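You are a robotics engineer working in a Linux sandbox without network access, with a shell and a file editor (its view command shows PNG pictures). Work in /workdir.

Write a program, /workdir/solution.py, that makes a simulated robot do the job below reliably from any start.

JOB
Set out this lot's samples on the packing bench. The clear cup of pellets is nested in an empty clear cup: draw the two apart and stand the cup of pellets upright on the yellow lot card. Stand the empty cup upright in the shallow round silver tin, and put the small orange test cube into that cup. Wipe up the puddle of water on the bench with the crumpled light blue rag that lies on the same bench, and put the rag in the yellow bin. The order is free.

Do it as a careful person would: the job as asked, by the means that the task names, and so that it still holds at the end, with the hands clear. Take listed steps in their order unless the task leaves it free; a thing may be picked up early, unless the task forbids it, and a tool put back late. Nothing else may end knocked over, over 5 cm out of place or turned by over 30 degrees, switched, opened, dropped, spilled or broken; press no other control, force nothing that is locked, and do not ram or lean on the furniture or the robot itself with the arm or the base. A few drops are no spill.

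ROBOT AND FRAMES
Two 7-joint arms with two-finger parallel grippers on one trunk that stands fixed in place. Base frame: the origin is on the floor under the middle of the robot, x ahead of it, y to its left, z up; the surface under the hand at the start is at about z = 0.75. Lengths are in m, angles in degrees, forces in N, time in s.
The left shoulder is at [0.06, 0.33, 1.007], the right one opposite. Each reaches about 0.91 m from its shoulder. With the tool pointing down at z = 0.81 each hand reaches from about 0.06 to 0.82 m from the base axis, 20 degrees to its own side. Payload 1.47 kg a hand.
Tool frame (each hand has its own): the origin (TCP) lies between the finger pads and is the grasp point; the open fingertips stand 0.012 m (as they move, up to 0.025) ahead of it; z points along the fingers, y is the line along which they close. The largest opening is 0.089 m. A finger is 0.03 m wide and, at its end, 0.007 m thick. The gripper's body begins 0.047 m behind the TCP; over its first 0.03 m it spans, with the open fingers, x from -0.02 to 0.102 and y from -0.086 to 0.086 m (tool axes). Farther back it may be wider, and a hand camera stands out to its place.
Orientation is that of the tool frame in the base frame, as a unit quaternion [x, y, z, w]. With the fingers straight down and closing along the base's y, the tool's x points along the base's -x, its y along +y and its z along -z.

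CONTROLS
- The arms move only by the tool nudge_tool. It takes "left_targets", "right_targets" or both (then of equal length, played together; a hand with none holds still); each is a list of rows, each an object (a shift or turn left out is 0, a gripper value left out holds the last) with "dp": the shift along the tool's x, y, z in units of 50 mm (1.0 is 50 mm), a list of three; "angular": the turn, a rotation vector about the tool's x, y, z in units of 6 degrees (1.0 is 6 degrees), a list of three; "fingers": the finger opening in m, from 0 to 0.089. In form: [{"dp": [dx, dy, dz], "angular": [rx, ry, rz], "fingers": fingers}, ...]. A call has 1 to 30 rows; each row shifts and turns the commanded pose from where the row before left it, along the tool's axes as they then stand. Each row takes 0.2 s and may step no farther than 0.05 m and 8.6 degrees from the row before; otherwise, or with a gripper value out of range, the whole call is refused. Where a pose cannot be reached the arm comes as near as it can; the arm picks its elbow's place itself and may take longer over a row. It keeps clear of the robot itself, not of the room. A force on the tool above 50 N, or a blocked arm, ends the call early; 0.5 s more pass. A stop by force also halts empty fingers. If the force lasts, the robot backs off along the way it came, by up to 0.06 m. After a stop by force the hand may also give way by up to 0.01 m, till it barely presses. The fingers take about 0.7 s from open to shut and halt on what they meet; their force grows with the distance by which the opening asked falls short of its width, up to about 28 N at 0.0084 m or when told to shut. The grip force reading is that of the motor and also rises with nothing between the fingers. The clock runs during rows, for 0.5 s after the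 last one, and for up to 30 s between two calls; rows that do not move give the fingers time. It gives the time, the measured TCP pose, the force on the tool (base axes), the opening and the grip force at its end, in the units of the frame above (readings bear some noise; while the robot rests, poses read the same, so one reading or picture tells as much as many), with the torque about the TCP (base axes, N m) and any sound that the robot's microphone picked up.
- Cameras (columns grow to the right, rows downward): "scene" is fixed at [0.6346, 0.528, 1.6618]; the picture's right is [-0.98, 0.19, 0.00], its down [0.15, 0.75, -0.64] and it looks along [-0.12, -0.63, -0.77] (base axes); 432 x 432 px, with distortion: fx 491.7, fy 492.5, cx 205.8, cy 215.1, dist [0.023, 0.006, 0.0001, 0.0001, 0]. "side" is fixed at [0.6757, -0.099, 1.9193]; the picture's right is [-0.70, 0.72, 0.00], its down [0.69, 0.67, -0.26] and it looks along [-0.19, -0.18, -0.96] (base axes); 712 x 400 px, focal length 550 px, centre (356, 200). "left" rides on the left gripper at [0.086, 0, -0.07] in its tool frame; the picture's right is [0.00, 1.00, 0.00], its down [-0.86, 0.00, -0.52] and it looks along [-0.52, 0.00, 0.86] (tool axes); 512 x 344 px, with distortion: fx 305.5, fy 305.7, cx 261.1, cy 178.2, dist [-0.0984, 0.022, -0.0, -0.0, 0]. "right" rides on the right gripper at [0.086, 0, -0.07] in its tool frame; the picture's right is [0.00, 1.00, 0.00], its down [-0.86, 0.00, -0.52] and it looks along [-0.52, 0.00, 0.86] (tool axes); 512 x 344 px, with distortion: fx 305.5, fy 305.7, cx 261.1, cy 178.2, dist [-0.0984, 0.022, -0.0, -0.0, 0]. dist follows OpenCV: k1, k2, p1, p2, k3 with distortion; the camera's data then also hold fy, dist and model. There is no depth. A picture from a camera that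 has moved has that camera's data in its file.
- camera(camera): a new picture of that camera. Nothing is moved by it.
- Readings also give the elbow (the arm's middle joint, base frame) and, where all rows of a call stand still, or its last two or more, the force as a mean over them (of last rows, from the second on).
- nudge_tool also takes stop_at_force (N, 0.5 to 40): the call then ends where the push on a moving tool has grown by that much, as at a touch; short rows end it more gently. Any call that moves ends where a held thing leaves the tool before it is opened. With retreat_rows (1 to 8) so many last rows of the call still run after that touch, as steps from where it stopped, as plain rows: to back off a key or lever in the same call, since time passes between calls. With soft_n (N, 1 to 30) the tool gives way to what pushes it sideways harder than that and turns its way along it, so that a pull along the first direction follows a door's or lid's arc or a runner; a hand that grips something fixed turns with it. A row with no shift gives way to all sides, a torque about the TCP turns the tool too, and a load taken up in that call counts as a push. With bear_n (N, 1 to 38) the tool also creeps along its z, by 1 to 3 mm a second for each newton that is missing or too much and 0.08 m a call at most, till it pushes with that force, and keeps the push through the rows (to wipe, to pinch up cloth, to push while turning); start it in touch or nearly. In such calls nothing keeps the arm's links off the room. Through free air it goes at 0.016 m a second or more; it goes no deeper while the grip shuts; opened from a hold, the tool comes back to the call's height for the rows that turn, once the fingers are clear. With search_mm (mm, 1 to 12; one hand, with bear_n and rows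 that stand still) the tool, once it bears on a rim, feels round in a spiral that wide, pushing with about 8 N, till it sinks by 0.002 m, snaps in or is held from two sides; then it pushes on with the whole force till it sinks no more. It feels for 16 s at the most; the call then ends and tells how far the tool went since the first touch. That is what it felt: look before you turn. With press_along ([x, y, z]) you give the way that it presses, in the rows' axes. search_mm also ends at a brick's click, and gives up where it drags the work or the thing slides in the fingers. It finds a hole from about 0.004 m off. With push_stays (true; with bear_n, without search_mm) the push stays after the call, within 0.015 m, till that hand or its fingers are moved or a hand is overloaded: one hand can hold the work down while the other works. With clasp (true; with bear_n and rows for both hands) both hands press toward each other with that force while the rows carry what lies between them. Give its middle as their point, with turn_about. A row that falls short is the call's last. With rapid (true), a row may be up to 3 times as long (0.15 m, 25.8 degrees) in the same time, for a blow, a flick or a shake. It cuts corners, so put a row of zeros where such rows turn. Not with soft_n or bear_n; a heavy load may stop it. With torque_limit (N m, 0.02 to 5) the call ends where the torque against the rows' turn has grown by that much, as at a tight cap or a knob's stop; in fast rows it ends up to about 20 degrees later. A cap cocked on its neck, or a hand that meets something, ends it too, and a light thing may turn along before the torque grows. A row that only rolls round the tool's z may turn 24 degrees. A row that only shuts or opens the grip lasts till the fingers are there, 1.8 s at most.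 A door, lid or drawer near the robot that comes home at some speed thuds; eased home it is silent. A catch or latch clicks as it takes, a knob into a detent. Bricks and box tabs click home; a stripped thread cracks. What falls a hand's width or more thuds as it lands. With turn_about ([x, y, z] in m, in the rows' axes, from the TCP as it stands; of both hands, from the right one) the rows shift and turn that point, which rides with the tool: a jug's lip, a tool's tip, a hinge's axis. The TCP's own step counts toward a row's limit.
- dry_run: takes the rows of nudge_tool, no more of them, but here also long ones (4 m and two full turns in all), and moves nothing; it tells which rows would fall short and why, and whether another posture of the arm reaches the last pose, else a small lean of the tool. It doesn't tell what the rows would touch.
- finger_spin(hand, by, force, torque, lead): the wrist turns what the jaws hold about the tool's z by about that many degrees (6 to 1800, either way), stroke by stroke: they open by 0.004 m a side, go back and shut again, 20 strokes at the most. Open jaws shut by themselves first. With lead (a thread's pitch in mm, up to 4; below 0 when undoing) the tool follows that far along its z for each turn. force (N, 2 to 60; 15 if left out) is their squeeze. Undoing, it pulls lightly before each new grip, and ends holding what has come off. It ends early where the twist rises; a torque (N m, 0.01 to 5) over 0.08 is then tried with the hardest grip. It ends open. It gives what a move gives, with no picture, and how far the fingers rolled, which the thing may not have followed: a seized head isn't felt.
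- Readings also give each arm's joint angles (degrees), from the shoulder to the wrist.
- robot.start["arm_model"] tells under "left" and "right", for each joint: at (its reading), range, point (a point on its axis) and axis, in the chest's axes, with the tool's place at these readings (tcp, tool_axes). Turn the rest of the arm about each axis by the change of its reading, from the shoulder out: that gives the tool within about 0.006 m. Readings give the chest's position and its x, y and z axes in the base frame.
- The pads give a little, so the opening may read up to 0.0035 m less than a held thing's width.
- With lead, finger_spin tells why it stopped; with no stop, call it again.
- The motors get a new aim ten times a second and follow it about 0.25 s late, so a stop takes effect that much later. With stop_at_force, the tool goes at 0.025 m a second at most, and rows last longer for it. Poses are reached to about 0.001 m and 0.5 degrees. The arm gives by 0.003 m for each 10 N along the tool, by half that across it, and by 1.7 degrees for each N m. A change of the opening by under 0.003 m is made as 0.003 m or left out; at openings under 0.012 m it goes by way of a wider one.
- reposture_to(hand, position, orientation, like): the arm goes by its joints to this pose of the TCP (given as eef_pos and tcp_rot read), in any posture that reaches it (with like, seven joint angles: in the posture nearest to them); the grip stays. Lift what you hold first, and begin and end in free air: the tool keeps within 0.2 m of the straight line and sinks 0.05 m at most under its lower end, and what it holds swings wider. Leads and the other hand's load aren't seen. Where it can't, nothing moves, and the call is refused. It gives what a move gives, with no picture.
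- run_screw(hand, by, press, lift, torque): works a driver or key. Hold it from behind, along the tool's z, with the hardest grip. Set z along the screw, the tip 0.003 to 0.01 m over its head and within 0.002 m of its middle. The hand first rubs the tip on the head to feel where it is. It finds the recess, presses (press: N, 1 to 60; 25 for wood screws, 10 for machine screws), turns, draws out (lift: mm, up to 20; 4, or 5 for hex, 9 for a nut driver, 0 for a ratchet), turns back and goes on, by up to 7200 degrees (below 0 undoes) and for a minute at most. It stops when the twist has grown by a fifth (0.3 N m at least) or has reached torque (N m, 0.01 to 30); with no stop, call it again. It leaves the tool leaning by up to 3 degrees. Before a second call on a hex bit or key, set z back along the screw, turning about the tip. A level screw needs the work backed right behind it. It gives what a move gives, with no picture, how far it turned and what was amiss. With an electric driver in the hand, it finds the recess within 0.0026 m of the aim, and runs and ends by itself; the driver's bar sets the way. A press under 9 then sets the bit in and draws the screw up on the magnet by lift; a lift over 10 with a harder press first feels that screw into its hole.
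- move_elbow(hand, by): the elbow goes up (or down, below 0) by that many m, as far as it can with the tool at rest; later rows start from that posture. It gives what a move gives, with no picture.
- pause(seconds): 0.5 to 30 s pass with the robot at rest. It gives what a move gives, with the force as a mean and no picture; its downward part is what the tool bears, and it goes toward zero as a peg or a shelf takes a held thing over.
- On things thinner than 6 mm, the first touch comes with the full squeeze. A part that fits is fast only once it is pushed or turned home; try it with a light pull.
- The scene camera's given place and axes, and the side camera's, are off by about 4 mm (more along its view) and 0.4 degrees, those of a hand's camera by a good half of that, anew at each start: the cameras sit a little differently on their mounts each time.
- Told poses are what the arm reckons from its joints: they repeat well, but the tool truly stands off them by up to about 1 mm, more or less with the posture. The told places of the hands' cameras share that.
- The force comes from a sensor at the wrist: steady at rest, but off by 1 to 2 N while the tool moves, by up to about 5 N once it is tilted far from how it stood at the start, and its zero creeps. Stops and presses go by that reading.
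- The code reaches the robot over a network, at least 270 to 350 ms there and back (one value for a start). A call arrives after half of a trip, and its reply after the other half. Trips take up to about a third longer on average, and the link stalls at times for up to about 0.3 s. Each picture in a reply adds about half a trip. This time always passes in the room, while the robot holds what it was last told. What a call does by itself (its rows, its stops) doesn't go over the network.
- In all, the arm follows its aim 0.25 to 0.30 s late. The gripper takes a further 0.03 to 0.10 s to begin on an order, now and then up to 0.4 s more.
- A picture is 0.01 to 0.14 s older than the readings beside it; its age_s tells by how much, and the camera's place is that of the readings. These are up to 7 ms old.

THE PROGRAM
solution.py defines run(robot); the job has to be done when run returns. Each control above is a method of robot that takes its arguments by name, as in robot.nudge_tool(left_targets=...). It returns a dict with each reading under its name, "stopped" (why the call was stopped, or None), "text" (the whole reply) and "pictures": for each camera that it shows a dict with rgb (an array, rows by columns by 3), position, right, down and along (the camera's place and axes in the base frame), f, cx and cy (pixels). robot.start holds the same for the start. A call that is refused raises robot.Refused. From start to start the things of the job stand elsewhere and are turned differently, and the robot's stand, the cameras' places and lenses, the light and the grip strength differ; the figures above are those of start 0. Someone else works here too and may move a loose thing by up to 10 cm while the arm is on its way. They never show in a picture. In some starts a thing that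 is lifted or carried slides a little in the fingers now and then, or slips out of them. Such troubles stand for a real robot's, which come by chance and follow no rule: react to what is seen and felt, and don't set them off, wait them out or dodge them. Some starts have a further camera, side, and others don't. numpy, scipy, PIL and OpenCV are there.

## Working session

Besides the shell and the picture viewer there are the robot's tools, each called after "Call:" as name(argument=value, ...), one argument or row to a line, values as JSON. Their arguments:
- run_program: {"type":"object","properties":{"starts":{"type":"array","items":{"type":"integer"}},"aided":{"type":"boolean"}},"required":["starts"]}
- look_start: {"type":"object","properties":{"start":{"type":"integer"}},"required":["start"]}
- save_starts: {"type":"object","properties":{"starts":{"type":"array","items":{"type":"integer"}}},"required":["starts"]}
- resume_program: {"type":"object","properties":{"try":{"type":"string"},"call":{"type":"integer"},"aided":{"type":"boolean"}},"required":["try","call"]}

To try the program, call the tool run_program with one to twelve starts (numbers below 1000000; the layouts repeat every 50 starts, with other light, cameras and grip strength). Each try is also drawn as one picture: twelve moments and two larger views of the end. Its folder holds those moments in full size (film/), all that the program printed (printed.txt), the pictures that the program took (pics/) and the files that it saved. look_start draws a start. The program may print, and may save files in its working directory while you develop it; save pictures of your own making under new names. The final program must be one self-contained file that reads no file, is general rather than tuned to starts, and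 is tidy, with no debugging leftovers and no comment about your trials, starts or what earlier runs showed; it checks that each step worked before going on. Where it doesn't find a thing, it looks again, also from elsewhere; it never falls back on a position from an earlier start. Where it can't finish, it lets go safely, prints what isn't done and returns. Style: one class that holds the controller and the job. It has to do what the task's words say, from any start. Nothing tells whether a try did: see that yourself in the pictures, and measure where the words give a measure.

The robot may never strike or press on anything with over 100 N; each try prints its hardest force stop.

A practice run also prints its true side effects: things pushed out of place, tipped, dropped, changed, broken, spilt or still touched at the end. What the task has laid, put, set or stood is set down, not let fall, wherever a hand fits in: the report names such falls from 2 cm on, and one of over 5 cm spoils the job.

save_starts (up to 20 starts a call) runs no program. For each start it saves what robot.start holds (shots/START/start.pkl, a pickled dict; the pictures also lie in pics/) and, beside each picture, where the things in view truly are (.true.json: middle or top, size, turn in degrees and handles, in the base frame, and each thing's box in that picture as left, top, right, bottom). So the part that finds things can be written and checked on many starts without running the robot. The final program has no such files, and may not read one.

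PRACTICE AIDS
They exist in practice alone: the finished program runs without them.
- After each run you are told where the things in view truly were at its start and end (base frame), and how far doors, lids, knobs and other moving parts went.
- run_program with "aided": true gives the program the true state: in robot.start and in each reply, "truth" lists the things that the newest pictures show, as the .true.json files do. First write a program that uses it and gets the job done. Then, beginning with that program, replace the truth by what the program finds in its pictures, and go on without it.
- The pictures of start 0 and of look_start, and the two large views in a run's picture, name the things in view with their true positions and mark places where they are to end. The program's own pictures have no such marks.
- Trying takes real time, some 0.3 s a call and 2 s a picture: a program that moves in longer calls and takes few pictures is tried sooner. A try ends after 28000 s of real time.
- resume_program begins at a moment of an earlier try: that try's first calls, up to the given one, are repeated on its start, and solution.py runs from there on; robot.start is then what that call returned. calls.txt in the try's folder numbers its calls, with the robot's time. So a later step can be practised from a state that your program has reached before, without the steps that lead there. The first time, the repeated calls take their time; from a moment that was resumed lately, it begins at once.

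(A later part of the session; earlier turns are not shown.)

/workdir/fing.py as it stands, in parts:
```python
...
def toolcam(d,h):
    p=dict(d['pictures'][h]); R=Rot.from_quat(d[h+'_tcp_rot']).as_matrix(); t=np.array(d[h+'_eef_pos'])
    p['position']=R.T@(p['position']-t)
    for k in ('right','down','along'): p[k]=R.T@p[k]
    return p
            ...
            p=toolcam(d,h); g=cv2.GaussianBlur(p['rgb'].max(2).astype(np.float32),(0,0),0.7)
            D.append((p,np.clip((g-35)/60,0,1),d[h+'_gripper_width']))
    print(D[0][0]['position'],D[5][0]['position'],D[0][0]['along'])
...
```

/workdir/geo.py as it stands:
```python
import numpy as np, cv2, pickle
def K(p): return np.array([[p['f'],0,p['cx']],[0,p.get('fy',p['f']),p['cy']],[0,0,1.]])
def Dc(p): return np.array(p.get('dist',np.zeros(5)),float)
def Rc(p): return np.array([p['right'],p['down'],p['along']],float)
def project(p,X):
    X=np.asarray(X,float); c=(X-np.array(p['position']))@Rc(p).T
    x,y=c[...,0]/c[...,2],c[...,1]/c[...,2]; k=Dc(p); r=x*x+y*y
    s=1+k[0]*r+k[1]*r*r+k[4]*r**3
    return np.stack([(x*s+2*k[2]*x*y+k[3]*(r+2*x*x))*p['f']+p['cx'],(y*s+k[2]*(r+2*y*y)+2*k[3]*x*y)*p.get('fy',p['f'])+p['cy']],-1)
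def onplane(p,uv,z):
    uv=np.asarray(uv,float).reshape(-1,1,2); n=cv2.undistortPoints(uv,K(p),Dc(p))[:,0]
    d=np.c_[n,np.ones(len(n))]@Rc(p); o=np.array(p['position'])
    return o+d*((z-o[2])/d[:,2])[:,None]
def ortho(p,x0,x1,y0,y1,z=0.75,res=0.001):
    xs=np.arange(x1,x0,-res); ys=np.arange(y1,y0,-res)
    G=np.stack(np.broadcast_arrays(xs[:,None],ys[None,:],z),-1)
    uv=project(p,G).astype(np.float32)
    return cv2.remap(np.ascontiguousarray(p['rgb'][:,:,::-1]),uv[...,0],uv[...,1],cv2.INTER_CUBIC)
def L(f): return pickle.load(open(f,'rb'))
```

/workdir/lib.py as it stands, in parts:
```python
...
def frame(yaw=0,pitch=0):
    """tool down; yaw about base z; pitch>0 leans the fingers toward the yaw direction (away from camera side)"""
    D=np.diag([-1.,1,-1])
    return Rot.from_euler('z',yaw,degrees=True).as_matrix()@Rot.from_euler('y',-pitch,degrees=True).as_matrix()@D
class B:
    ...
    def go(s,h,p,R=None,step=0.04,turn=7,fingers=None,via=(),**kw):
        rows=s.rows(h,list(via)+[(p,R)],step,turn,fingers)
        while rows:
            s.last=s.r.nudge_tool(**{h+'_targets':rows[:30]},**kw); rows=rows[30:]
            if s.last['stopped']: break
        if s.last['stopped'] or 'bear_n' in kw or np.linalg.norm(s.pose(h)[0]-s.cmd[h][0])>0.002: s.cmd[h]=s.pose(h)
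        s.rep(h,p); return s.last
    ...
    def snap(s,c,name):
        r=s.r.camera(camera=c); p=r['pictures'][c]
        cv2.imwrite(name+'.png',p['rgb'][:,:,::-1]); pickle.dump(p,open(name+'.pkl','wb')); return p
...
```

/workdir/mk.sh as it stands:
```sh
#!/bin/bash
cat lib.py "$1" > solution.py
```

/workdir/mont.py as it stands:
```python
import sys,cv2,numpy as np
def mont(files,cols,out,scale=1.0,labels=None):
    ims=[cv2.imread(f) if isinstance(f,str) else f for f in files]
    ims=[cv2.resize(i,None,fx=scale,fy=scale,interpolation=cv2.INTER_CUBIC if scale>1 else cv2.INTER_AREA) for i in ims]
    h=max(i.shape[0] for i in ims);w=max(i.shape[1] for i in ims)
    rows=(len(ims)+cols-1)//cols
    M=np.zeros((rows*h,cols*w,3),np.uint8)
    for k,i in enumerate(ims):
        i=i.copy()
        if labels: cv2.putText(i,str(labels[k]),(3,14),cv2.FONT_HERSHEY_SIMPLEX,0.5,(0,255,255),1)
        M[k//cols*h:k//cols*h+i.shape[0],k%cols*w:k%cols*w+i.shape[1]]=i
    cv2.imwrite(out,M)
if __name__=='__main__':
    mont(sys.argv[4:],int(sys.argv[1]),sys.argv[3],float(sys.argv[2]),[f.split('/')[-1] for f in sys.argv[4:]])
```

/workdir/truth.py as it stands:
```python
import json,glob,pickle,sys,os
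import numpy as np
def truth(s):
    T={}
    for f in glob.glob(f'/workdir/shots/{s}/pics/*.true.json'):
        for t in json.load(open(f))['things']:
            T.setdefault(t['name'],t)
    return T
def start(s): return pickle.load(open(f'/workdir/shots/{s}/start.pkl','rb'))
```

View /workdir/v/a.png

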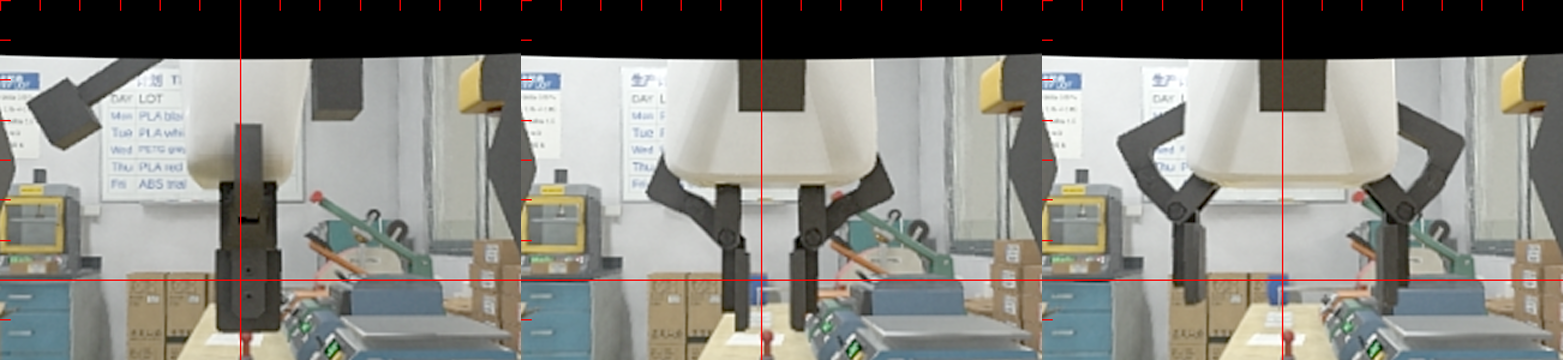

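```bash
cd /workdir; cat > p0_head.py <<'E'
"""Set out a lot's samples on the packing bench and wipe up a puddle.

The left hand parts the cups, stands them on the card and in the tin and puts
the cube in the empty cup. The right hand wipes and bins the rag. Everything is
found in the hand cameras' pictures, and found again just before it is touched.

A pose is (x, y, z, yaw, pitch): the TCP in the base frame, in m, and the turn
of the downward tool in degrees. At yaw 0 the camera looks along the base's x;
a positive pitch swings the fingers away from the camera.
"""
from collections import namedtuple
from types import SimpleNamespace

import cv2
import numpy as np
from scipy import ndimage
from scipy.spatial.transform import Rotation

BENCH = 0.75
SHOULDER = {"left": np.array([0.06, 0.33]), "right": np.array([0.06, -0.33])}
SIDE = {"left": 1, "right": -1}
OPEN = 0.089

# Half sizes in m. A round thing has a radius at its foot and one at its top, a
# box has a half length and a half width.
Shape = namedtuple("Shape", "round a b height")
SHAPES = {
    "pellet cup": Shape(True, 0.025, 0.034, 0.090),
    "empty cup": Shape(True, 0.028, 0.040, 0.080),
    "tin": Shape(True, 0.045, 0.046, 0.023),
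    "card": Shape(False, 0.0635, 0.038, 0.001),
    "cube": Shape(False, 0.010, 0.010, 0.020),
    "bin": Shape(False, 0.060, 0.050, 0.075),
}
FLOOR = 0.004  # of the tin and of the empty cup


class Setback(Exception):
    """A step did not work out and may be tried again."""


class SampleJob:
E
cat > p2_vision.py <<'E'
    # ------------------------------------------------------------- pictures

    def develop(self, hand, picture, reading):
        """Turn a hand camera's picture into a view.

        A view has the camera's geometry and three maps, all logarithms taken
        relative to the bare bench: light, red over green and blue over green.
        """
        log = np.log(cv2.GaussianBlur(picture["rgb"].astype(np.float32), (0, 0), 0.8) + 4)
        tone = np.dstack([log[..., 1], log[..., 0] - log[..., 1], log[..., 2] - log[..., 1]])
        if hand not in self.wood:
            lit = tone[tone[..., 0] > 4.2]
            count, red, blue = np.histogram2d(lit[:, 1], lit[:, 2], 25, [(-0.1, 0.3), (-0.65, -0.15)])
            i, j = np.unravel_index(ndimage.gaussian_filter(count, 1).argmax(), count.shape)
            self.wood[hand] = np.array([red[i:i + 2].mean(), blue[j:j + 2].mean()])
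        bare = (np.abs(tone[..., 1:] - self.wood[hand]) < (0.04, 0.07)).all(2) & (tone[..., 0] > 4)
        tone -= np.median(tone[bare], 0) if bare.sum() > 500 else (5.0, *self.wood[hand])
        tcp = np.array(reading[hand + "_eef_pos"])
        tool = Rotation.from_quat(reading[hand + "_tcp_rot"]).as_matrix()
        view = SimpleNamespace(
            light=tone[..., 0], red=tone[..., 1], blue=tone[..., 2], tcp=tcp, tool=tool,
            opening=reading[hand + "_gripper_width"],
            place=picture["position"] + tool @ self.mount[hand],
            axes=np.array([picture["right"], picture["down"], picture["along"]]),
            focal=np.array([picture["f"], picture.get("fy", picture["f"])]),
            centre=np.array([picture["cx"], picture["cy"]]),
            dist=picture.get("dist", np.zeros(5)),
            clear=np.ones(tone.shape[:2], np.float32))
        for finger in self.finger_points(view.opening):
            self.hide(view, tcp + finger @ tool.T)
        return view

    def hide(self, view, points):
        """Mark what lies behind the hull of these points as unseen."""
        hull = cv2.convexHull(np.round(self.project(view, points, 3.0)).astype(np.int32))
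        cv2.fillConvexPoly(view.clear, hull, 0)
        cv2.polylines(view.clear, [hull], True, 0, 18)

    @staticmethod
    def project(view, points, limit=1.5):
        local = (points - view.place) @ view.axes.T
        flat = np.clip(local[..., :2] / np.maximum(local[..., 2:], 1e-3), -limit, limit)
        square = np.minimum((flat ** 2).sum(-1, keepdims=True), 1.5)
        return flat * (1 + view.dist[0] * square + view.dist[1] * square ** 2) * view.focal + view.centre

    @staticmethod
    def sample(image, pixels):
        """The image at a two-dimensional array of pixel places; zero outside of it."""
        return cv2.remap(image.astype(np.float32, copy=False), pixels.astype(np.float32), None,
                         cv2.INTER_LINEAR)

    @staticmethod
    def grid(centre, spans, steps):
        """All points of a regular grid round a centre, one per row."""
        axes = [c + np.arange(-round(span / step), round(span / step) + 1) * step
                for c, span, step in zip(centre, spans, steps)]
        return np.stack(np.meshgrid(*axes, indexing="ij"), -1).reshape(-1, len(axes))

    def calibrate(self, hand, views):
        """Find the camera's shift on its mount from the outline of the open fingers."""
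        view = views[-1]
        bright = np.clip(np.exp(np.max([v.light for v in views], 0)), 0.2, 0.6)
        pad = view.opening / 2 + 0.0002
        corners = np.array([[0.0147, pad + 0.0073, -0.002], [0.0147, pad + 0.0073, 0.0114],
                            [0.0147, pad, 0.0114], [-0.0147, pad, 0.0114], [-0.0147, pad, -0.009]])
        normals = np.repeat([[0, 1, 0], [0.5, 0, 0.85], [0, -1, 0], [0, -1, 0]], 6, 0)
        edge = np.linspace(corners[:-1], corners[1:], 10, axis=1)[:, 2:-2].reshape(-1, 3)
        edge, normals = (np.vstack([part, part * (1, -1, 1)]) for part in (edge, normals))
        shift = np.zeros(3)
        for span, step, gap in ((0.009, 0.0015, 0.0015), (0.0015, 0.0005, 0.0007), (0.0006, 0.0002, 0.0005)):
            shifts = self.grid(shift, [span] * 3, [step] * 3)
            outside, inside = (
                self.sample(bright, self.project(view, view.tcp + (points - shifts[:, None]) @ view.tool.T))
                for points in (edge + gap * normals, edge - gap * normals))
            shift = shifts[(outside - inside).mean(1).argmax()]
        self.mount[hand] = self.mount[hand] + shift
        for view in views:
            view.place = view.place + view.tool @ shift

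    # ------------------------------------------------------- finding things

    @staticmethod
    def colouring(view, name):
        """A map that rises by about 1 across the thing's outline, and where its colour shows."""
        light, red, blue = view.light, view.red, view.blue
        grey = blue - red
        if name == "cube":
            return np.clip(red, 0, 0.6) / 0.5, (red > 0.4) & (blue < -0.2) & (light > -1.5)
        if name == "card":
            return np.clip(-blue, 0, 0.5) / 0.4, (blue < -0.25) & (np.abs(red) < 0.09) & (light > -0.5)
        if name == "bin":
            return np.clip(-blue, 0, 0.9) / 0.8, (blue < -0.6) & (red > 0.1) & (red < 0.5)
        if name == "tin":
            return np.clip(grey, 0, 0.5) / 0.4, (grey > 0.33) & (grey < 0.65) & (light > -1.0) & (red > -0.2)
        return np.clip(grey, -1, 0.45) / 0.13, (grey > 0.06) & (grey < 0.45) & (light > -1.0)

    @staticmethod
    def rings(name, spots, base=BENCH):
        """Foot points, top points and outward normals round a thing at each (x, y, yaw)."""
        shape = SHAPES[name]
        if shape.round:
            angle = np.radians(np.arange(0, 360, 5))
            normal = np.c_[np.cos(angle), np.sin(angle)]
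            foot, top = shape.a * normal, shape.b * normal
        else:
            normal = np.repeat([[1, 0], [0, 1], [-1, 0], [0, -1]], 12, 0)
            along = np.tile(np.linspace(-0.9, 0.9, 12), 4)[:, None] * normal[:, ::-1]
            foot = top = (normal + along) * (shape.a, shape.b)
        spots = np.atleast_2d(spots)
        turns = Rotation.from_euler("z", spots[:, 2], degrees=True).inv().as_matrix()[:, :2]
        origin = np.c_[spots[:, :2], np.full(len(spots), base)][:, None]
        return origin + foot @ turns, origin + top @ turns + (0, 0, shape.height), normal @ turns

    def outline_score(self, view, name, spots, gap, base):
        """How well the thing's outline shows at each spot: (contrast, share in its colour, share seen)."""
        shape = SHAPES[name]
        foot, top, normal = self.rings(name, spots, base)
        flare = (shape.b - shape.a) / shape.height if shape.round else 0
        sight = view.place - foot
        facing = ((normal * sight).sum(2) - flare * sight[..., 2]) / np.linalg.norm(sight[..., :2], axis=2)
        # The outline runs along the foot of walls that face the camera and the top of the others.
        edge = foot + np.clip(0.5 - facing / 0.35, 0, 1)[..., None] * (top - foot)
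        normal = normal * gap * np.linalg.norm(view.place - edge, axis=2, keepdims=True) / view.focal[0]
        inside, outside = self.project(view, edge - normal), self.project(view, edge + normal)
        rise, colour = self.colouring(view, name)
        seen = self.sample(view.clear, inside) * self.sample(view.clear, outside) > 0.99
        count = np.maximum(seen.sum(1), 0.45 * seen.shape[1])
        contrast = np.tanh(1.5 * (self.sample(rise, inside) - self.sample(rise, outside)))
        return (contrast * seen).sum(1) / count, (self.sample(colour, inside) * seen).sum(1) / count, seen.mean(1)
E
cat > offl.py <<'E'
import sys,numpy as np
src=open('/workdir/p0_head.py').read()+open('/workdir/p2_vision.py').read()+'''
    @staticmethod
    def fingertip(opening):
        return np.sqrt(0.055 ** 2 - (opening / 2 - 0.009) ** 2) - 0.030
    def finger_points(self, opening):
        tip, pad = self.fingertip(opening), opening / 2
        side = [(0, tip), (0.007, tip), (0.013, tip - 0.012), (0.017, tip - 0.046), (0.045, tip - 0.07), (0, tip - 0.07)]
        return np.array([[(x, s * (pad + y), z) for y, z in side for x in (-0.015, 0.015)] for s in (-1, 1)])
'''
exec(src)
def job():
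    j=SampleJob.__new__(SampleJob); j.wood={}; j.mount={h:np.zeros(3) for h in SIDE}; return j
E
cat > geomfit.py <<'E'
from offl import *
import offl
from geo import L
from truth import *
from scipy.optimize import minimize
def rd(p,h,w):
    ax=np.array([p['right'],p['down'],p['along']]); C=np.array([[0,1,0],[-0.8552,0,-0.5183],[-0.5183,0,0.8552]])
    R=Rotation.from_matrix(ax.T@C); t=p['position']-R.apply([0.0861,0,-0.0695])
    return {h+'_eef_pos':t,h+'_tcp_rot':R.as_quat(),h+'_gripper_width':w}
j=job(); d=start(1); v0=j.develop('left',d['pictures']['left'],d)
V={n:j.develop('left',L(f'runs/009_start1/{n}.pkl'),rd(L(f'runs/009_start1/{n}.pkl'),'left',0.0887)) for n in ('a3','a5')}
j.calibrate('left',[v0]+list(V.values())); print(j.mount)
def fit(v,name,xy,base,free):
    sh=SHAPES[name]
    def f(x):
        SHAPES[name]=sh._replace(a=x[0]/1000,b=x[1]/1000)
        sp=np.array([[xy[0]+free*x[2]/1000,xy[1]+free*x[3]/1000,0]])
        return -j.outline_score(v,name,sp,1.5,base)[0][0]
    G=j.grid([sh.a*1000,sh.b*1000,0,0],[6,2,2*free,2*free],[1,1,1,1]); x0=G[np.argmin([f(g) for g in G])]
    r=minimize(f,x0,method='Nelder-Mead',options=dict(initial_simplex=x0+np.vstack([np.zeros(4),np.eye(4)*0.5]))); SHAPES[name]=sh
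    print(name,free,r.x.round(2),-r.fun)
for fr in (0,1):
    fit(V['a3'],'empty cup',[0.4,-0.08],0.75,fr)
    fit(V['a5'],'pellet cup',[0.322,0.178],0.751,fr)
    fit(v0,'tin',[0.277,0.311],0.75,fr)
for s in (0,4,5):
    j=job(); d=start(s); v0=j.develop('left',d['pictures']['left'],d); j.calibrate('left',[v0])
    fit(v0,'tin',truth(s)['empty sample tin']['centre'],0.75,1)
    fit(v0,'empty cup',truth(s)['sample cup']['centre'],0.75,1)
E
python3 geomfit.py
```

```text
{'left': array([-0.0015, -0.0005,  0.003 ]), 'right': array([0., 0., 0.])}
empty cup 0 [32.65 39.64  0.77 -0.67] 0.8064275317721896
pellet cup 0 [28.92 31.64  0.12  0.6 ] 0.8720917701721191
tin 0 [35.73 46.54  1.71  1.12] 0.7936026726239993
empty cup 1 [30.67 39.93 -1.65  0.14] 0.8634216520521376
pellet cup 1 [26.09 34.36 -0.68  3.1 ] 0.9034466213650174
tin 1 [37.33 43.71  3.42  0.72] 0.8085896056375386
tin 1 [40.   45.75 -0.63 -2.02] 0.8289528952704536
empty cup 1 [33.   39.95  0.24 -2.07] 0.9558226267496744
tin 1 [34.73 46.    1.44 -1.52] 0.8481321334838867
empty cup 1 [31.95 40.32  2.18 -0.2 ] 0.9503129323323568
tin 1 [35.09 46.02 -2.2  -2.13] 0.8328578737046983
empty cup 1 [33.11 40.21 -0.17 -1.63] 0.9659273359510634
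```

```bash
cd /workdir; python3 - <<'E'
s=open('p0_head.py').read()
s=s.replace("True, 0.025, 0.034","True, 0.027, 0.034").replace("True, 0.028, 0.040","True, 0.031, 0.040").replace("True, 0.045, 0.046","True, 0.041, 0.046")
s=s.replace('''FLOOR = 0.004  # of the tin and of the empty cup
''','''FLOOR = 0.004  # thickness of the tin's and the empty cup's bottom
HOLD_DEPTH = {"pellet cup": 0.012, "empty cup": 0.022, "cube": 0.009}  # fingertips below the thing's top

# Where each hand looks when it searches the bench.
LOOKOUTS = {
    "left": [(0.35, 0.30), (0.35, -0.02), (0.36, 0.52), (0.50, 0.12), (0.25, 0.12), (0.30, -0.18)],
    "right": [(0.38, -0.24), (0.66, -0.42), (0.62, -0.20), (0.35, -0.02), (0.40, -0.42)],
}
PARKED = {"left": (0.36, 0.36, 1.10, 25, 0), "right": (0.38, -0.44, 1.12, -25, 0)}
''')
s=s.replace('''class SampleJob:
''','''class SampleJob:
    """Controls the robot and does the job."""

    def __init__(self, robot):
        self.robot = robot
        self.reading = robot.start
        self.aim = {hand: self.measured(hand) for hand in SIDE}
        self.mount = {hand: np.zeros(3) for hand in SIDE}  # camera shifts in the tool frames
        self.wood = {}  # the bench's colour in each hand camera
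        self.held = dict.fromkeys(SIDE)
        self.spot = {}  # (x, y, yaw) of each thing as last seen
        self.base = dict.fromkeys(SHAPES, BENCH)  # height of each thing's foot
        self.base["pellet cup"] += FLOOR

''')
open('p0_head.py','w').write(s)
E
cat > p1_arm.py <<'E'
    # ----------------------------------------------------------------- arms

    def measured(self, hand):
        return (np.array(self.reading[hand + "_eef_pos"]),
                Rotation.from_quat(self.reading[hand + "_tcp_rot"]))

    @staticmethod
    def attitude(yaw, pitch):
        return Rotation.from_euler("ZY", [yaw, 180 - pitch], degrees=True)

    @staticmethod
    def bearing(hand, point):
        """Direction in degrees and distance of a point from the hand's shoulder, seen from above."""
        x, y = np.asarray(point[:2]) - SHOULDER[hand]
        return np.degrees(np.arctan2(y, x)), np.hypot(x, y)

    def easy_yaw(self, hand, point):
        """The yaw nearest to facing away from the shoulder that the wrist allows with room to spare."""
        return self.bearing(hand, point)[0] + SIDE[hand] * 15

    def pose(self, hand):
        """The commanded pose, its yaw counted the way the wrist has turned."""
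        position, rotation = self.aim[hand]
        x_axis, y_axis, z_axis = rotation.as_matrix().T
        wrist = self.bearing(hand, position)[0] + SIDE[hand] * (self.reading[hand + "_joint angles"][6] + 165)
        yaw = wrist + (np.degrees(np.arctan2(-y_axis[0], y_axis[1])) - wrist + 180) % 360 - 180
        return np.array([*position, yaw, np.degrees(np.arctan2(-x_axis[2], -z_axis[2]))])

    def rows(self, hand, poses):
        """The rows that lead the hand through these poses, and the aim that they leave."""
        position, rotation = self.aim[hand]
        rows = []
        for pose in poses:
            turned = self.attitude(*pose[3:])
            rows.append({"dp": (rotation.inv().apply(pose[:3] - position) / 0.05).tolist(),
                         "angular": ((rotation.inv() * turned).as_rotvec(degrees=True) / 6).tolist()})
            position, rotation = pose[:3], turned
        return rows, (position, rotation)

    def play(self, hand, poses, fingers=None, **options):
        """Run one row per pose. Returns whether a touch that was asked for ended them."""
        rows, aim = self.rows(hand, poses)
        if fingers is not None:
            rows[0]["fingers"] = float(fingers)
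        self.reading = self.robot.nudge_tool(**{hand + "_targets": rows}, **options)
        position, rotation = self.measured(hand)
        stopped = self.reading["stopped"]
        miss = np.linalg.norm(position - aim[0])
        on_aim = not stopped and miss < 0.002 and (rotation.inv() * aim[1]).magnitude() < 0.02
        self.aim[hand] = aim if on_aim else (position, rotation)
        if stopped and "as much as was asked" not in stopped:
            raise Setback(stopped)
        if not stopped and miss > 0.02:
            raise Setback(f"the {hand} arm does not reach far enough")
        return bool(stopped)

    def move(self, hand, goal, speed=0.22, **options):
        """Go straight to a pose, easing in and out, at no more than this speed in m/s."""
        start, goal = self.pose(hand), np.array(goal, float)
        way = goal - start
        count = max(np.linalg.norm(way[:3]) / (0.2 * speed), np.linalg.norm(way[3:]) / 7.5)
        count = max(1, int(np.ceil(count * np.pi / 2)))
        if count > 30:
            return (self.move(hand, start + way / 2, speed, **options)
                    or self.move(hand, goal, speed, **options))
        shares = (1 - np.cos(np.pi * np.arange(1, count + 1) / count)) / 2
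        return self.play(hand, start + shares[:, None] * way, **options)

    def lift(self, hand, z, speed=0.22):
        """Go straight up to at least this height."""
        pose = self.pose(hand)
        if pose[2] < z - 0.002:
            pose[2] = z
            self.move(hand, pose, speed)

    def travel(self, hand, goal, speed=0.22, **options):
        """Go to a pose by a way that passes over everything that stands on the bench."""
        goal = np.array(goal, float)
        level = BENCH + (0.205 if self.held[hand] in ("pellet cup", "empty cup", "rag") else 0.15)
        self.lift(hand, level, speed)
        self.move(hand, [*goal[:2], max(goal[2], level), *goal[3:]], speed, **options)
        if goal[2] < level:
            self.move(hand, goal, speed)

    def settle(self, hand, goal):
        """Take out what is left between the measured place and a nearby goal."""
        for _ in range(2):
            error = goal[:3] - self.measured(hand)[0]
            if np.linalg.norm(error) < 0.0009:
                return
            self.move(hand, [*(self.aim[hand][0] + error), *goal[3:]], 0.05)

    def lower(self, hand, z, force, speed=0.02):
        """Go straight down to this height at most. Returns whether the hand touched something."""
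        start = self.pose(hand)
        goal = np.array([*start[:2], z, *start[3:]])
        count = int(np.clip(np.ceil(abs(start[2] - z) / (0.2 * speed)), 1, 30))
        return self.play(hand, np.linspace(start, goal, count + 1)[1:], stop_at_force=force)

    def grip(self, hand, opening):
        """Ask for a finger opening and return the one that was reached."""
        self.reading = self.robot.nudge_tool(**{hand + "_targets": [{"fingers": float(opening)}, {}]})
        return self.reading[hand + "_gripper_width"]

    def reachable(self, hand, goal):
        poses = np.linspace(self.pose(hand), goal, 13)[1:]
        return "short" not in self.robot.dry_run(**{hand + "_targets": self.rows(hand, poses)[0]})["text"]

    @staticmethod
    def fingertip(opening):
        """How far the fingertips stand ahead of the TCP; their links swing forward as they close."""
        return np.sqrt(0.055 ** 2 - (opening / 2 - 0.009) ** 2) - 0.030

    def finger_points(self, opening):
        """Corner points of both fingers in the tool frame."""
        tip, pad = self.fingertip(opening), opening / 2
        profile = [(0, 0), (0.007, 0), (0.013, 0.012), (0.017, 0.046), (0.045, 0.07), (0, 0.07)]
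        return np.array([[(x, side * (pad + out), tip - back) for out, back in profile for x in (-0.015, 0.015)]
                         for side in (-1, 1)])

    def hand_points(self, opening):
        """Points on the outside of fingers, gripper body and camera in the tool frame."""
        body = [(x, y, -0.048) for x in (-0.027, 0.027) for y in (-0.053, -0.026, 0, 0.026, 0.053)]
        fittings = [(x, y, z) for x, z in ((0.107, -0.078), (0.086, -0.063), (-0.06, -0.08)) for y in (-0.017, 0.017)]
        return np.vstack([*self.finger_points(opening), body, fittings])

E
cat >> p2_vision.py <<'E'

    def fit(self, view, name, near=None, within=0.015):
        """The thing's (x, y, yaw) in this view, or None; anywhere, or within a distance of a place."""
        shape, base = SHAPES[name], self.base[name]
        step = 0.004 if name == "cube" else 0.005
        places = (self.grid((0.42, 0.05), (0.28, 0.65), (step, step)) if near is None
                  else self.grid(near[:2], (within, within), (step, step)))
        if near is None:
            middles = np.c_[places, np.full(len(places), base + shape.height / 2)]
            colour = cv2.blur(self.colouring(view, name)[1] * view.clear, (5, 5))
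            places = places[self.sample(colour, self.project(view, middles[:, None]))[:, 0] > 0.3]
        yaws = [0] if shape.round else np.arange(0, 90, 15) if name == "cube" else np.arange(0, 180, 10)
        spots = np.array([(x, y, yaw) for x, y in places for yaw in yaws])
        if not len(spots):
            return None
        reach = np.linalg.norm(view.place - (*np.median(places, 0), base))
        coarse = max(3.0, 0.004 * view.focal[0] / reach)
        scores = np.concatenate([np.prod(self.outline_score(view, name, part, coarse, base)[:2], 0)
                                 for part in np.array_split(spots, len(spots) // 4000 + 1)])
        spot = spots[scores.argmax()]
        for span, step, twist, gap in ((0.005, 0.001, 2.0, 2.0), (0.001, 0.00025, 0.5, 1.5)):
            twist *= 1.5 if name == "cube" else 1
            spots = self.grid(spot, (span, span, 0 if shape.round else 4 * twist), (step, step, twist))
            spot = spots[self.outline_score(view, name, spots, gap, base)[0].argmax()]
        contrast, colour, seen = (value[0] for value in self.outline_score(view, name, spot, 3.0, base))
        self.last_fit = (contrast, colour, seen)
        return spot if contrast > 0.5 and colour > 0.55 else None
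E
cat > t1.py <<'E'
from offl import *
from truth import *
import time
NM={'pellet cup':'sample cup','empty cup':'weighing cup','tin':'empty sample tin','card':'lot card','cube':'orange test cube','bin':'parts bin'}
import collections
Rr=collections.defaultdict(list); TT=collections.Counter()
for s in range(50):
    d=start(s); T=truth(s)
    for h in SIDE:
        j=job(); j.base=dict.fromkeys(SHAPES,BENCH); j.base['pellet cup']+=0.004
        v=j.develop(h,d['pictures'][h],d); j.calibrate(h,[v])
        for n in SHAPES:
            t=T[NM[n]]; tr=np.array([*t['centre'][:2],t['yaw']+(90 if n=='bin' else 0)])
            vis=j.outline_score(v,n,tr,3,j.base[n])[2][0]
            t0=time.process_time(); j.last_fit=(0,0,0); f=j.fit(v,n); TT[n]+=time.process_time()-t0
            e=None if f is None else np.linalg.norm(f[:2]-tr[:2])*1000
            Rr[n].append((s,h,vis,e,j.last_fit,f is not None and (f[:2]-tr[:2])*1000))
for n,r in Rr.items():
    good=[x for x in r if x[3] is not None and x[3]<10]; bad=[x for x in r if x[3] is not None and x[3]>=10]; miss=[x for x in r if x[3] is None and x[2]>0.7]
    print(n,'t',round(TT[n]/100,2),'good',len(good),'bias',np.mean([x[5] for x in good],0).round(1),'err',np.percentile([x[3] for x in good],[50,90,100]).round(1),'contrast',np.percentile([x[4][0] for x in good],[0,10,50]).round(2),'col',np.percentile([x[4][1] for x in good],[0,10,50]).round(2))
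    print('   bad',len(bad),[(x[0],x[1][0],round(float(x[2]),1),int(x[3]),np.round(x[4],2).tolist()) for x in bad][:8])
    print('   miss',len(miss),[(x[0],x[1][0],round(float(x[2]),1),np.round(x[4],2).tolist()) for x in miss][:8])
E
python3 t1.py
```

```text
Traceback (most recent call last):
  File "/workdir/t1.py", line 15, in <module>
    t0=time.process_time(); j.last_fit=(0,0,0); f=j.fit(v,n); TT[n]+=time.process_time()-t0
                                                  ~~~~~^^^^^
  File "<string>", line 203, in fit
  File "<string>", line 112, in sample
cv2.error: OpenCV(4.12.0) /io/opencv/modules/imgproc/src/imgwarp.cpp:1713: error: (-215:Assertion failed) dst.cols < SHRT_MAX && dst.rows < SHRT_MAX && src.cols < SHRT_MAX && src.rows < SHRT_MAX in function 'remap'
```

```bash
cd /workdir; python3 - <<'E'
s=open('p2_vision.py').read()
a=s.index('        """The image at a two-dim'); b=s.index('    @staticmethod\n    def grid')
s=s[:a]+'''        """The image's values at these pixel places; zero outside of it."""
        return ndimage.map_coordinates(image, [pixels[..., 1], pixels[..., 0]], np.float32, order=1)

'''+s[b:]
s=s.replace("self.project(view, middles[:, None]))[:, 0] > 0.3","self.project(view, middles)) > 0.3")
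s=s.replace("self.sample(colour, inside)","self.sample(colour.astype(np.float32), inside)")
open('p2_vision.py','w').write(s)
E
time python3 t1.py
```

```text
pellet cup t 0.06 good 91 bias [-2.3 -0.5] err [ 5.2  8.5 10. ] contrast [0.83 0.88 0.92] col [0.84 0.98 1.  ]
   bad 8 [(5, 'r', 0.0, 221, [0.59, 0.65, 1.0]), (15, 'r', 0.7, 11, [0.94, 0.99, 0.72]), (16, 'l', 0.0, 146, [0.87, 0.83, 1.0]), (20, 'r', 0.3, 186, [0.73, 0.76, 0.79]), (30, 'l', 1.0, 233, [0.89, 0.89, 0.47]), (31, 'r', 0.0, 186, [0.67, 0.66, 1.0]), (35, 'r', 0.0, 262, [0.69, 0.74, 0.6]), (44, 'l', 1.0, 146, [0.82, 0.88, 0.64])]
   miss 0 []
empty cup t 0.06 good 93 bias [-0.3 -0.2] err [1.3 2.8 9.1] contrast [0.83 0.97 0.98] col [0.83 0.97 1.  ]
   bad 5 [(16, 'l', 0.0, 151, [0.62, 0.68, 1.0]), (20, 'r', 0.3, 186, [0.72, 0.75, 0.79]), (31, 'r', 0.0, 260, [0.62, 0.65, 0.76]), (35, 'r', 0.0, 262, [0.63, 0.68, 0.62]), (44, 'l', 1.0, 152, [0.81, 0.84, 0.67])]
   miss 0 []
tin t 0.04 good 33 bias [0.1 1. ] err [2.2 4.4 7.2] contrast [0.72 0.81 0.89] col [0.55 0.65 0.86]
   bad 1 [(6, 'l', 0.3, 607, [0.53, 0.66, 0.56])]
   miss 1 [(44, 'l', 1.0, [0.07, 0.02, 1.0])]
card t 0.13 good 62 bias [-0.5 -1. ] err [1.7 3.8 8.1] contrast [0.69 0.9  0.91] col [0.66 1.   1.  ]
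   bad 4 [(18, 'r', 0.7, 22, [0.67, 0.94, 0.6]), (22, 'r', 0.9, 40, [0.61, 0.91, 0.6]), (27, 'r', 1.0, 13, [0.71, 0.94, 0.75]), (42, 'r', 0.8, 28, [0.81, 0.97, 0.62])]
   miss 1 [(44, 'l', 1.0, [0.41, 0.13, 0.88])]
cube t 0.02 good 43 bias [-0.3 -0.9] err [1.8 2.9 5.2] contrast [0.77 0.88 0.9 ] col [0.7  0.89 0.92]
   bad 0 []
   miss 2 [(17, 'r', 1.0, [0.56, 0.42, 1.0]), (44, 'l', 1.0, [0.29, 0.84, 0.42])]
bin t 0.2 good 70 bias [-0.6 -0.6] err [1.4 3.4 5.5] contrast [0.59 0.82 0.9 ] col [0.62 0.81 0.97]
   bad 5 [(6, 'l', 0.4, 13, [0.77, 0.83, 0.38]), (9, 'l', 0.8, 14, [0.76, 0.98, 0.69]), (29, 'l', 0.6, 20, [0.65, 0.96, 0.54]), (41, 'l', 0.9, 31, [0.71, 0.9, 0.73]), (48, 'r', 0.6, 13, [0.7, 1.0, 0.58])]
   miss 0 []
real	0m57.813s
user	0m51.863s
sys	0m6.091s
```

```bash
cd /workdir; cat > t2.py <<'E'
from offl import *
from truth import *
from mont import mont
out=[];ims=[]
for s in range(60):
    d=start(s); T=truth(s)
    for h in SIDE:
        j=job(); v=j.develop(h,d['pictures'][h],d)
        if s==44: print(j.wood); ims.append(d['pictures'][h]['rgb'][:,:,::-1])
        sig=0.004*305/np.linalg.norm(v.place-T['sample cup']['centre'])
        hp=np.abs(v.light-cv2.GaussianBlur(v.light,(0,0),2.5))
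        c=np.array(T['sample cup']['centre']); 
        G=j.grid([c[0],c[1]],(0.012,0.012),(0.002,0.002))
        row=[]
        for z in (0.775,0.785):
            uv=j.project(v,np.c_[G,np.full(len(G),z)])
            if j.sample(v.clear,uv).min()<0.99: break
            row+=[j.sample(hp,uv).mean(),j.sample(v.light,uv).mean(),j.sample(v.blue-v.red,uv).mean()]
        if len(row)==6: out.append(row)
print(np.percentile(out,[0,5,50,95,100],axis=0).round(3))
mont(ims,2,'v/a.png',0.7)
E
python3 t2.py
```

```text
{'left': array([ 0.004, -0.28 ])}
{'right': array([ 0.084, -0.34 ])}
[[ 0.031 -0.528  0.13   0.041 -0.552  0.149]
 [ 0.039 -0.429  0.252  0.048 -0.449  0.271]
 [ 0.064 -0.35   0.286  0.079 -0.354  0.302]
 [ 0.109 -0.29   0.321  0.126 -0.281  0.324]
 [ 0.139 -0.246  0.333  0.158 -0.224  0.337]]
```

View /workdir/v/a.png

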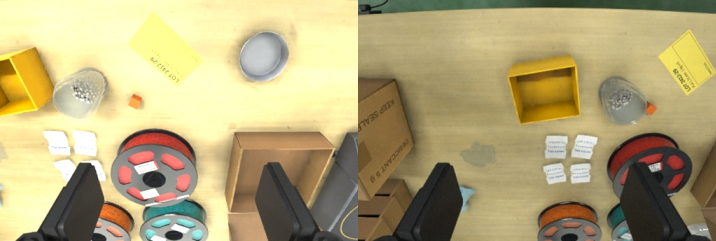

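```bash
cd /workdir; python3 -c "
from truth import *
r=[]
for s in range(60):
    d=start(s)
    for h in ('left','right','scene','side'):
        a=d['pictures'][h]['rgb']; r.append((round(float((a[...,0]>248).mean()),3),s,h,np.percentile(a[...,1],[50,75]).tolist()))
r.sort(reverse=True)
print([x for x in r if x[2] in('left','right')][:8]); print([x for x in r if x[2] not in('left','right')][:4])
print(sorted([x[3][1],x[1],x[2]] for x in r if x[2] in('left','right'))[:6])
a=start(44)['pictures']['left']['rgb']; print(a[20:200:30,20:500:60].tolist()[0], a[20:200:30,20:500:60].tolist()[4])
"
python3 -c "
import pickle,glob,numpy as np
for f in sorted(glob.glob('runs/009_start1/a[1-8].pkl')): print(f,np.percentile(pickle.load(open(f,'rb'))['rgb'][...,1],[50,75,90]),pickle.load(open(f,'rb'))['rgb'].mean())"
```

```text
[(0.546, 44, 'left', [236.0, 254.0]), (0.225, 52, 'left', [177.0, 213.0]), (0.052, 26, 'left', [151.0, 192.0]), (0.04, 47, 'left', [168.0, 190.0]), (0.038, 12, 'left', [144.0, 181.0]), (0.037, 56, 'left', [162.0, 188.0]), (0.034, 28, 'right', [159.0, 181.0]), (0.032, 48, 'left', [186.0, 206.0])]
[(0.112, 20, 'side', [135.0, 171.0]), (0.097, 18, 'scene', [154.0, 201.0]), (0.09, 56, 'side', [155.0, 204.0]), (0.069, 40, 'side', [137.0, 168.0])]
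[[86.0, 35, 'left'], [109.0, 38, 'left'], [126.0, 56, 'right'], [128.0, 0, 'right'], [128.0, 5, 'left'], [130.0, 59, 'right']]
[[255, 255, 196], [255, 255, 208], [255, 254, 197], [255, 255, 188], [255, 255, 191], [255, 249, 183], [255, 243, 175], [254, 238, 173]] [[180, 135, 25], [167, 164, 142], [196, 188, 156], [218, 116, 48], [255, 255, 195], [255, 254, 198], [255, 255, 186], [255, 255, 184]]
runs/009_start1/a1.pkl [143. 161. 170.] 118.31076073461725
runs/009_start1/a2.pkl [136. 151. 162.] 114.98565815770348
runs/009_start1/a3.pkl [144. 158. 168.] 118.04025292211725
runs/009_start1/a4.pkl [123. 147. 160.] 103.12439627240795
runs/009_start1/a5.pkl [126. 151. 164.] 104.71202761627907
runs/009_start1/a6.pkl [114. 147. 161.] 93.20159013141958
runs/009_start1/a7.pkl [133. 160. 173.] 110.28931988856588
runs/009_start1/a8.pkl [108. 141. 161.] 96.82530129602713
```

```bash
cd /workdir; cat > e7.py <<'E'
def run(robot):
    b=B(robot); h='left'
    def st(p): a=p['rgb']; print('   EXP',round(float((a[...,0]>248).mean()),3),np.percentile(a[...,1],[50,75]))
    st(robot.start['pictures'][h])
    for i in range(3): st(b.snap(h,'a%d'%i))
    b.go(h,[0.35,0.3,1.05],frame(10,-20)); st(b.snap(h,'b0')); st(b.snap(h,'b1'))
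    b.go(h,[0.4,0.0,0.92],frame(0,0)); st(b.snap(h,'c0')); st(b.snap(h,'c1'))
E
./mk.sh e7.py
```

```text
(no output)
```

Call:
run_program(
  starts=[44,35],
  aided=true,
)

```text
start 44: the program ran to its end; ended at 10 s after 9 calls; force stops 0; side effects: none; picture: runs/011_start44/film.png
truly, at the start (base frame, m): sample cup middle [0.45, -0.13, 0.799], turned -90.0 degrees; lot card middle [0.39, 0.024, 0.75], turned -133.0 degrees; weighing cup middle [0.45, -0.13, 0.79], turned -90.0 degrees; empty sample tin middle [0.394, 0.205, 0.761], turned -147.0 degrees; orange test cube middle [0.488, -0.043, 0.76], turned -118.0 degrees; bench rag middle [0.798, -0.529, 0.759], its own corners [[0.761, -0.478, 0.751], [0.742, -0.554, 0.751], [0.843, -0.566, 0.751], [0.854, -0.526, 0.752]], 33% lying open; parts bin middle [0.433, -0.279, 0.787], turned -171.0 degrees; bagged spool middle [0.66, -0.01, 0.781], turned -70.0 degrees; desiccant sachet middle [0.6, -0.25, 0.753]; desiccant sachet middle [0.6, -0.18, 0.753]
truly, at the end (base frame, m): sample cup middle [0.45, -0.13, 0.799], turned -90.0 degrees; lot card middle [0.39, 0.024, 0.75], turned -133.0 degrees; weighing cup middle [0.45, -0.13, 0.79], turned -90.0 degrees; empty sample tin middle [0.394, 0.205, 0.761], turned -147.0 degrees; orange test cube middle [0.488, -0.043, 0.76], turned -118.0 degrees; bench rag middle [0.798, -0.529, 0.759], its own corners [[0.761, -0.478, 0.751], [0.742, -0.554, 0.751], [0.843, -0.566, 0.751], [0.854, -0.526, 0.752]], 33% lying open; parts bin middle [0.433, -0.279, 0.787], turned -171.0 degrees; bagged spool middle [0.66, -0.01, 0.781], turned -70.0 degrees; desiccant sachet middle [0.6, -0.18, 0.753]; desiccant sachet middle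 [0.6, -0.25, 0.753]; desiccant sachet middle [0.69, -0.18, 0.753]; mailer box middle [0.675, 0.28, 0.783], turned -90.0 degrees; desiccant sachet middle [0.69, -0.25, 0.753]
   EXP 0.546 [236. 254.]
   EXP 0.518 [229. 253.]
   EXP 0.558 [239. 254.]
   EXP 0.533 [232. 254.]
left t 3.9 pos [0.3496, 0.3005, 1.0503] err [-0.4  0.5  0.3] F [0.3, -0.2, 0.0] w 0.0888 g 0.1 q7 -162.6 stop 
   EXP 0.46 [214. 255.]
   EXP 0.468 [221. 255.]
left t 8.4 pos [0.4007, 0.0013, 0.9205] err [0.7 1.3 0.5] F [-0.4, -0.1, -0.1] w 0.0888 g 0.0 q7 -135.5 stop 
   EXP 0.599 [247. 255.]
   EXP 0.593 [246. 255.]

start 35: the program ran to its end; ended at 8 s after 9 calls; force stops 0; side effects: none; picture: runs/011_start35/film.png
truly, at the start (base frame, m): sample cup middle [0.4, -0.13, 0.799], turned -90.0 degrees; lot card middle [0.347, 0.012, 0.75], turned 78.0 degrees; weighing cup middle [0.4, -0.13, 0.79], turned -90.0 degrees; empty sample tin middle [0.428, 0.311, 0.761], turned -96.0 degrees; orange test cube middle [0.337, -0.199, 0.76], turned 117.0 degrees; bench rag middle [0.748, -0.529, 0.759], its own corners [[0.711, -0.478, 0.751], [0.692, -0.554, 0.751], [0.793, -0.566, 0.751], [0.804, -0.526, 0.752]], 33% lying open; parts bin middle [0.37, -0.291, 0.787], turned 108.0 degrees; desiccant carton middle [0.45, -0.705, 0.842], turned -93.0 degrees; bagged spool middle [0.61, -0.01, 0.781], turned -70.0 degrees; desiccant sachet middle [0.55, -0.25, 0.753]; desiccant sachet middle [0.64, -0.25, 0.753]; mailer box middle [0.775, -0.751, 1.113], turned -90.0 degrees; mailer box middle [0.775, -0.762, 1.047], turned -90.0 degrees; desiccant sachet middle [0.55, -0.18, 0.753]; mailer box middle [0.775, -0.747, 1.179], turned -90.0 degrees; mailer box middle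 [0.775, -0.768, 0.981], turned -90.0 degrees
truly, at the end (base frame, m): sample cup middle [0.4, -0.13, 0.799], turned -90.0 degrees; lot card middle [0.347, 0.012, 0.75], turned 78.0 degrees; weighing cup middle [0.4, -0.13, 0.79], turned -90.0 degrees; empty sample tin middle [0.428, 0.311, 0.761], turned -96.0 degrees; orange test cube middle [0.337, -0.199, 0.76], turned 117.0 degrees; bench rag middle [0.748, -0.529, 0.759], its own corners [[0.711, -0.478, 0.751], [0.692, -0.554, 0.751], [0.793, -0.566, 0.751], [0.804, -0.526, 0.752]], 33% lying open; parts bin middle [0.37, -0.291, 0.787], turned 108.0 degrees; bagged spool middle [0.61, -0.01, 0.781], turned -70.0 degrees; desiccant sachet middle [0.55, -0.18, 0.753]; desiccant carton middle [0.45, -0.705, 0.842], turned -93.0 degrees; desiccant sachet middle [0.55, -0.25, 0.753]; desiccant sachet middle [0.64, -0.18, 0.753]; desiccant sachet middle [0.64, -0.25, 0.753]; mailer box middle [0.625, 0.28, 0.783], turned -90.0 degrees; mailer box middle [0.775, -0.751, 1.113], turned -90.0 degrees; mailer box middle [0.775, -0.762, 1.047], turned -90.0 degrees
truly, parts that move: code scanner scan button slides from 0 (shut) to 5 (open) mm: -0 at the start, -0 to -0 on the way, -0 at the end
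   EXP 0.0 [72. 86.]
   EXP 0.0 [79. 94.]
   EXP 0.0 [76. 91.]
   EXP 0.0 [77. 93.]
left t 3.7 pos [0.3489, 0.3005, 1.0497] err [-1.1  0.5 -0.3] F [1.5, -0.6, -0.1] w 0.0888 g 0.1 q7 -162.1 stop 
   EXP 0.0 [76. 87.]
   EXP 0.0 [77. 88.]
left t 7.3 pos [0.3999, -0.0004, 0.92] err [-0.1 -0.4  0. ] F [0.0, -0.3, 0.3] w 0.0888 g 0.1 q7 -135.5 stop 
   EXP 0.0 [89. 97.]
   EXP 0.0 [90. 97.]
```

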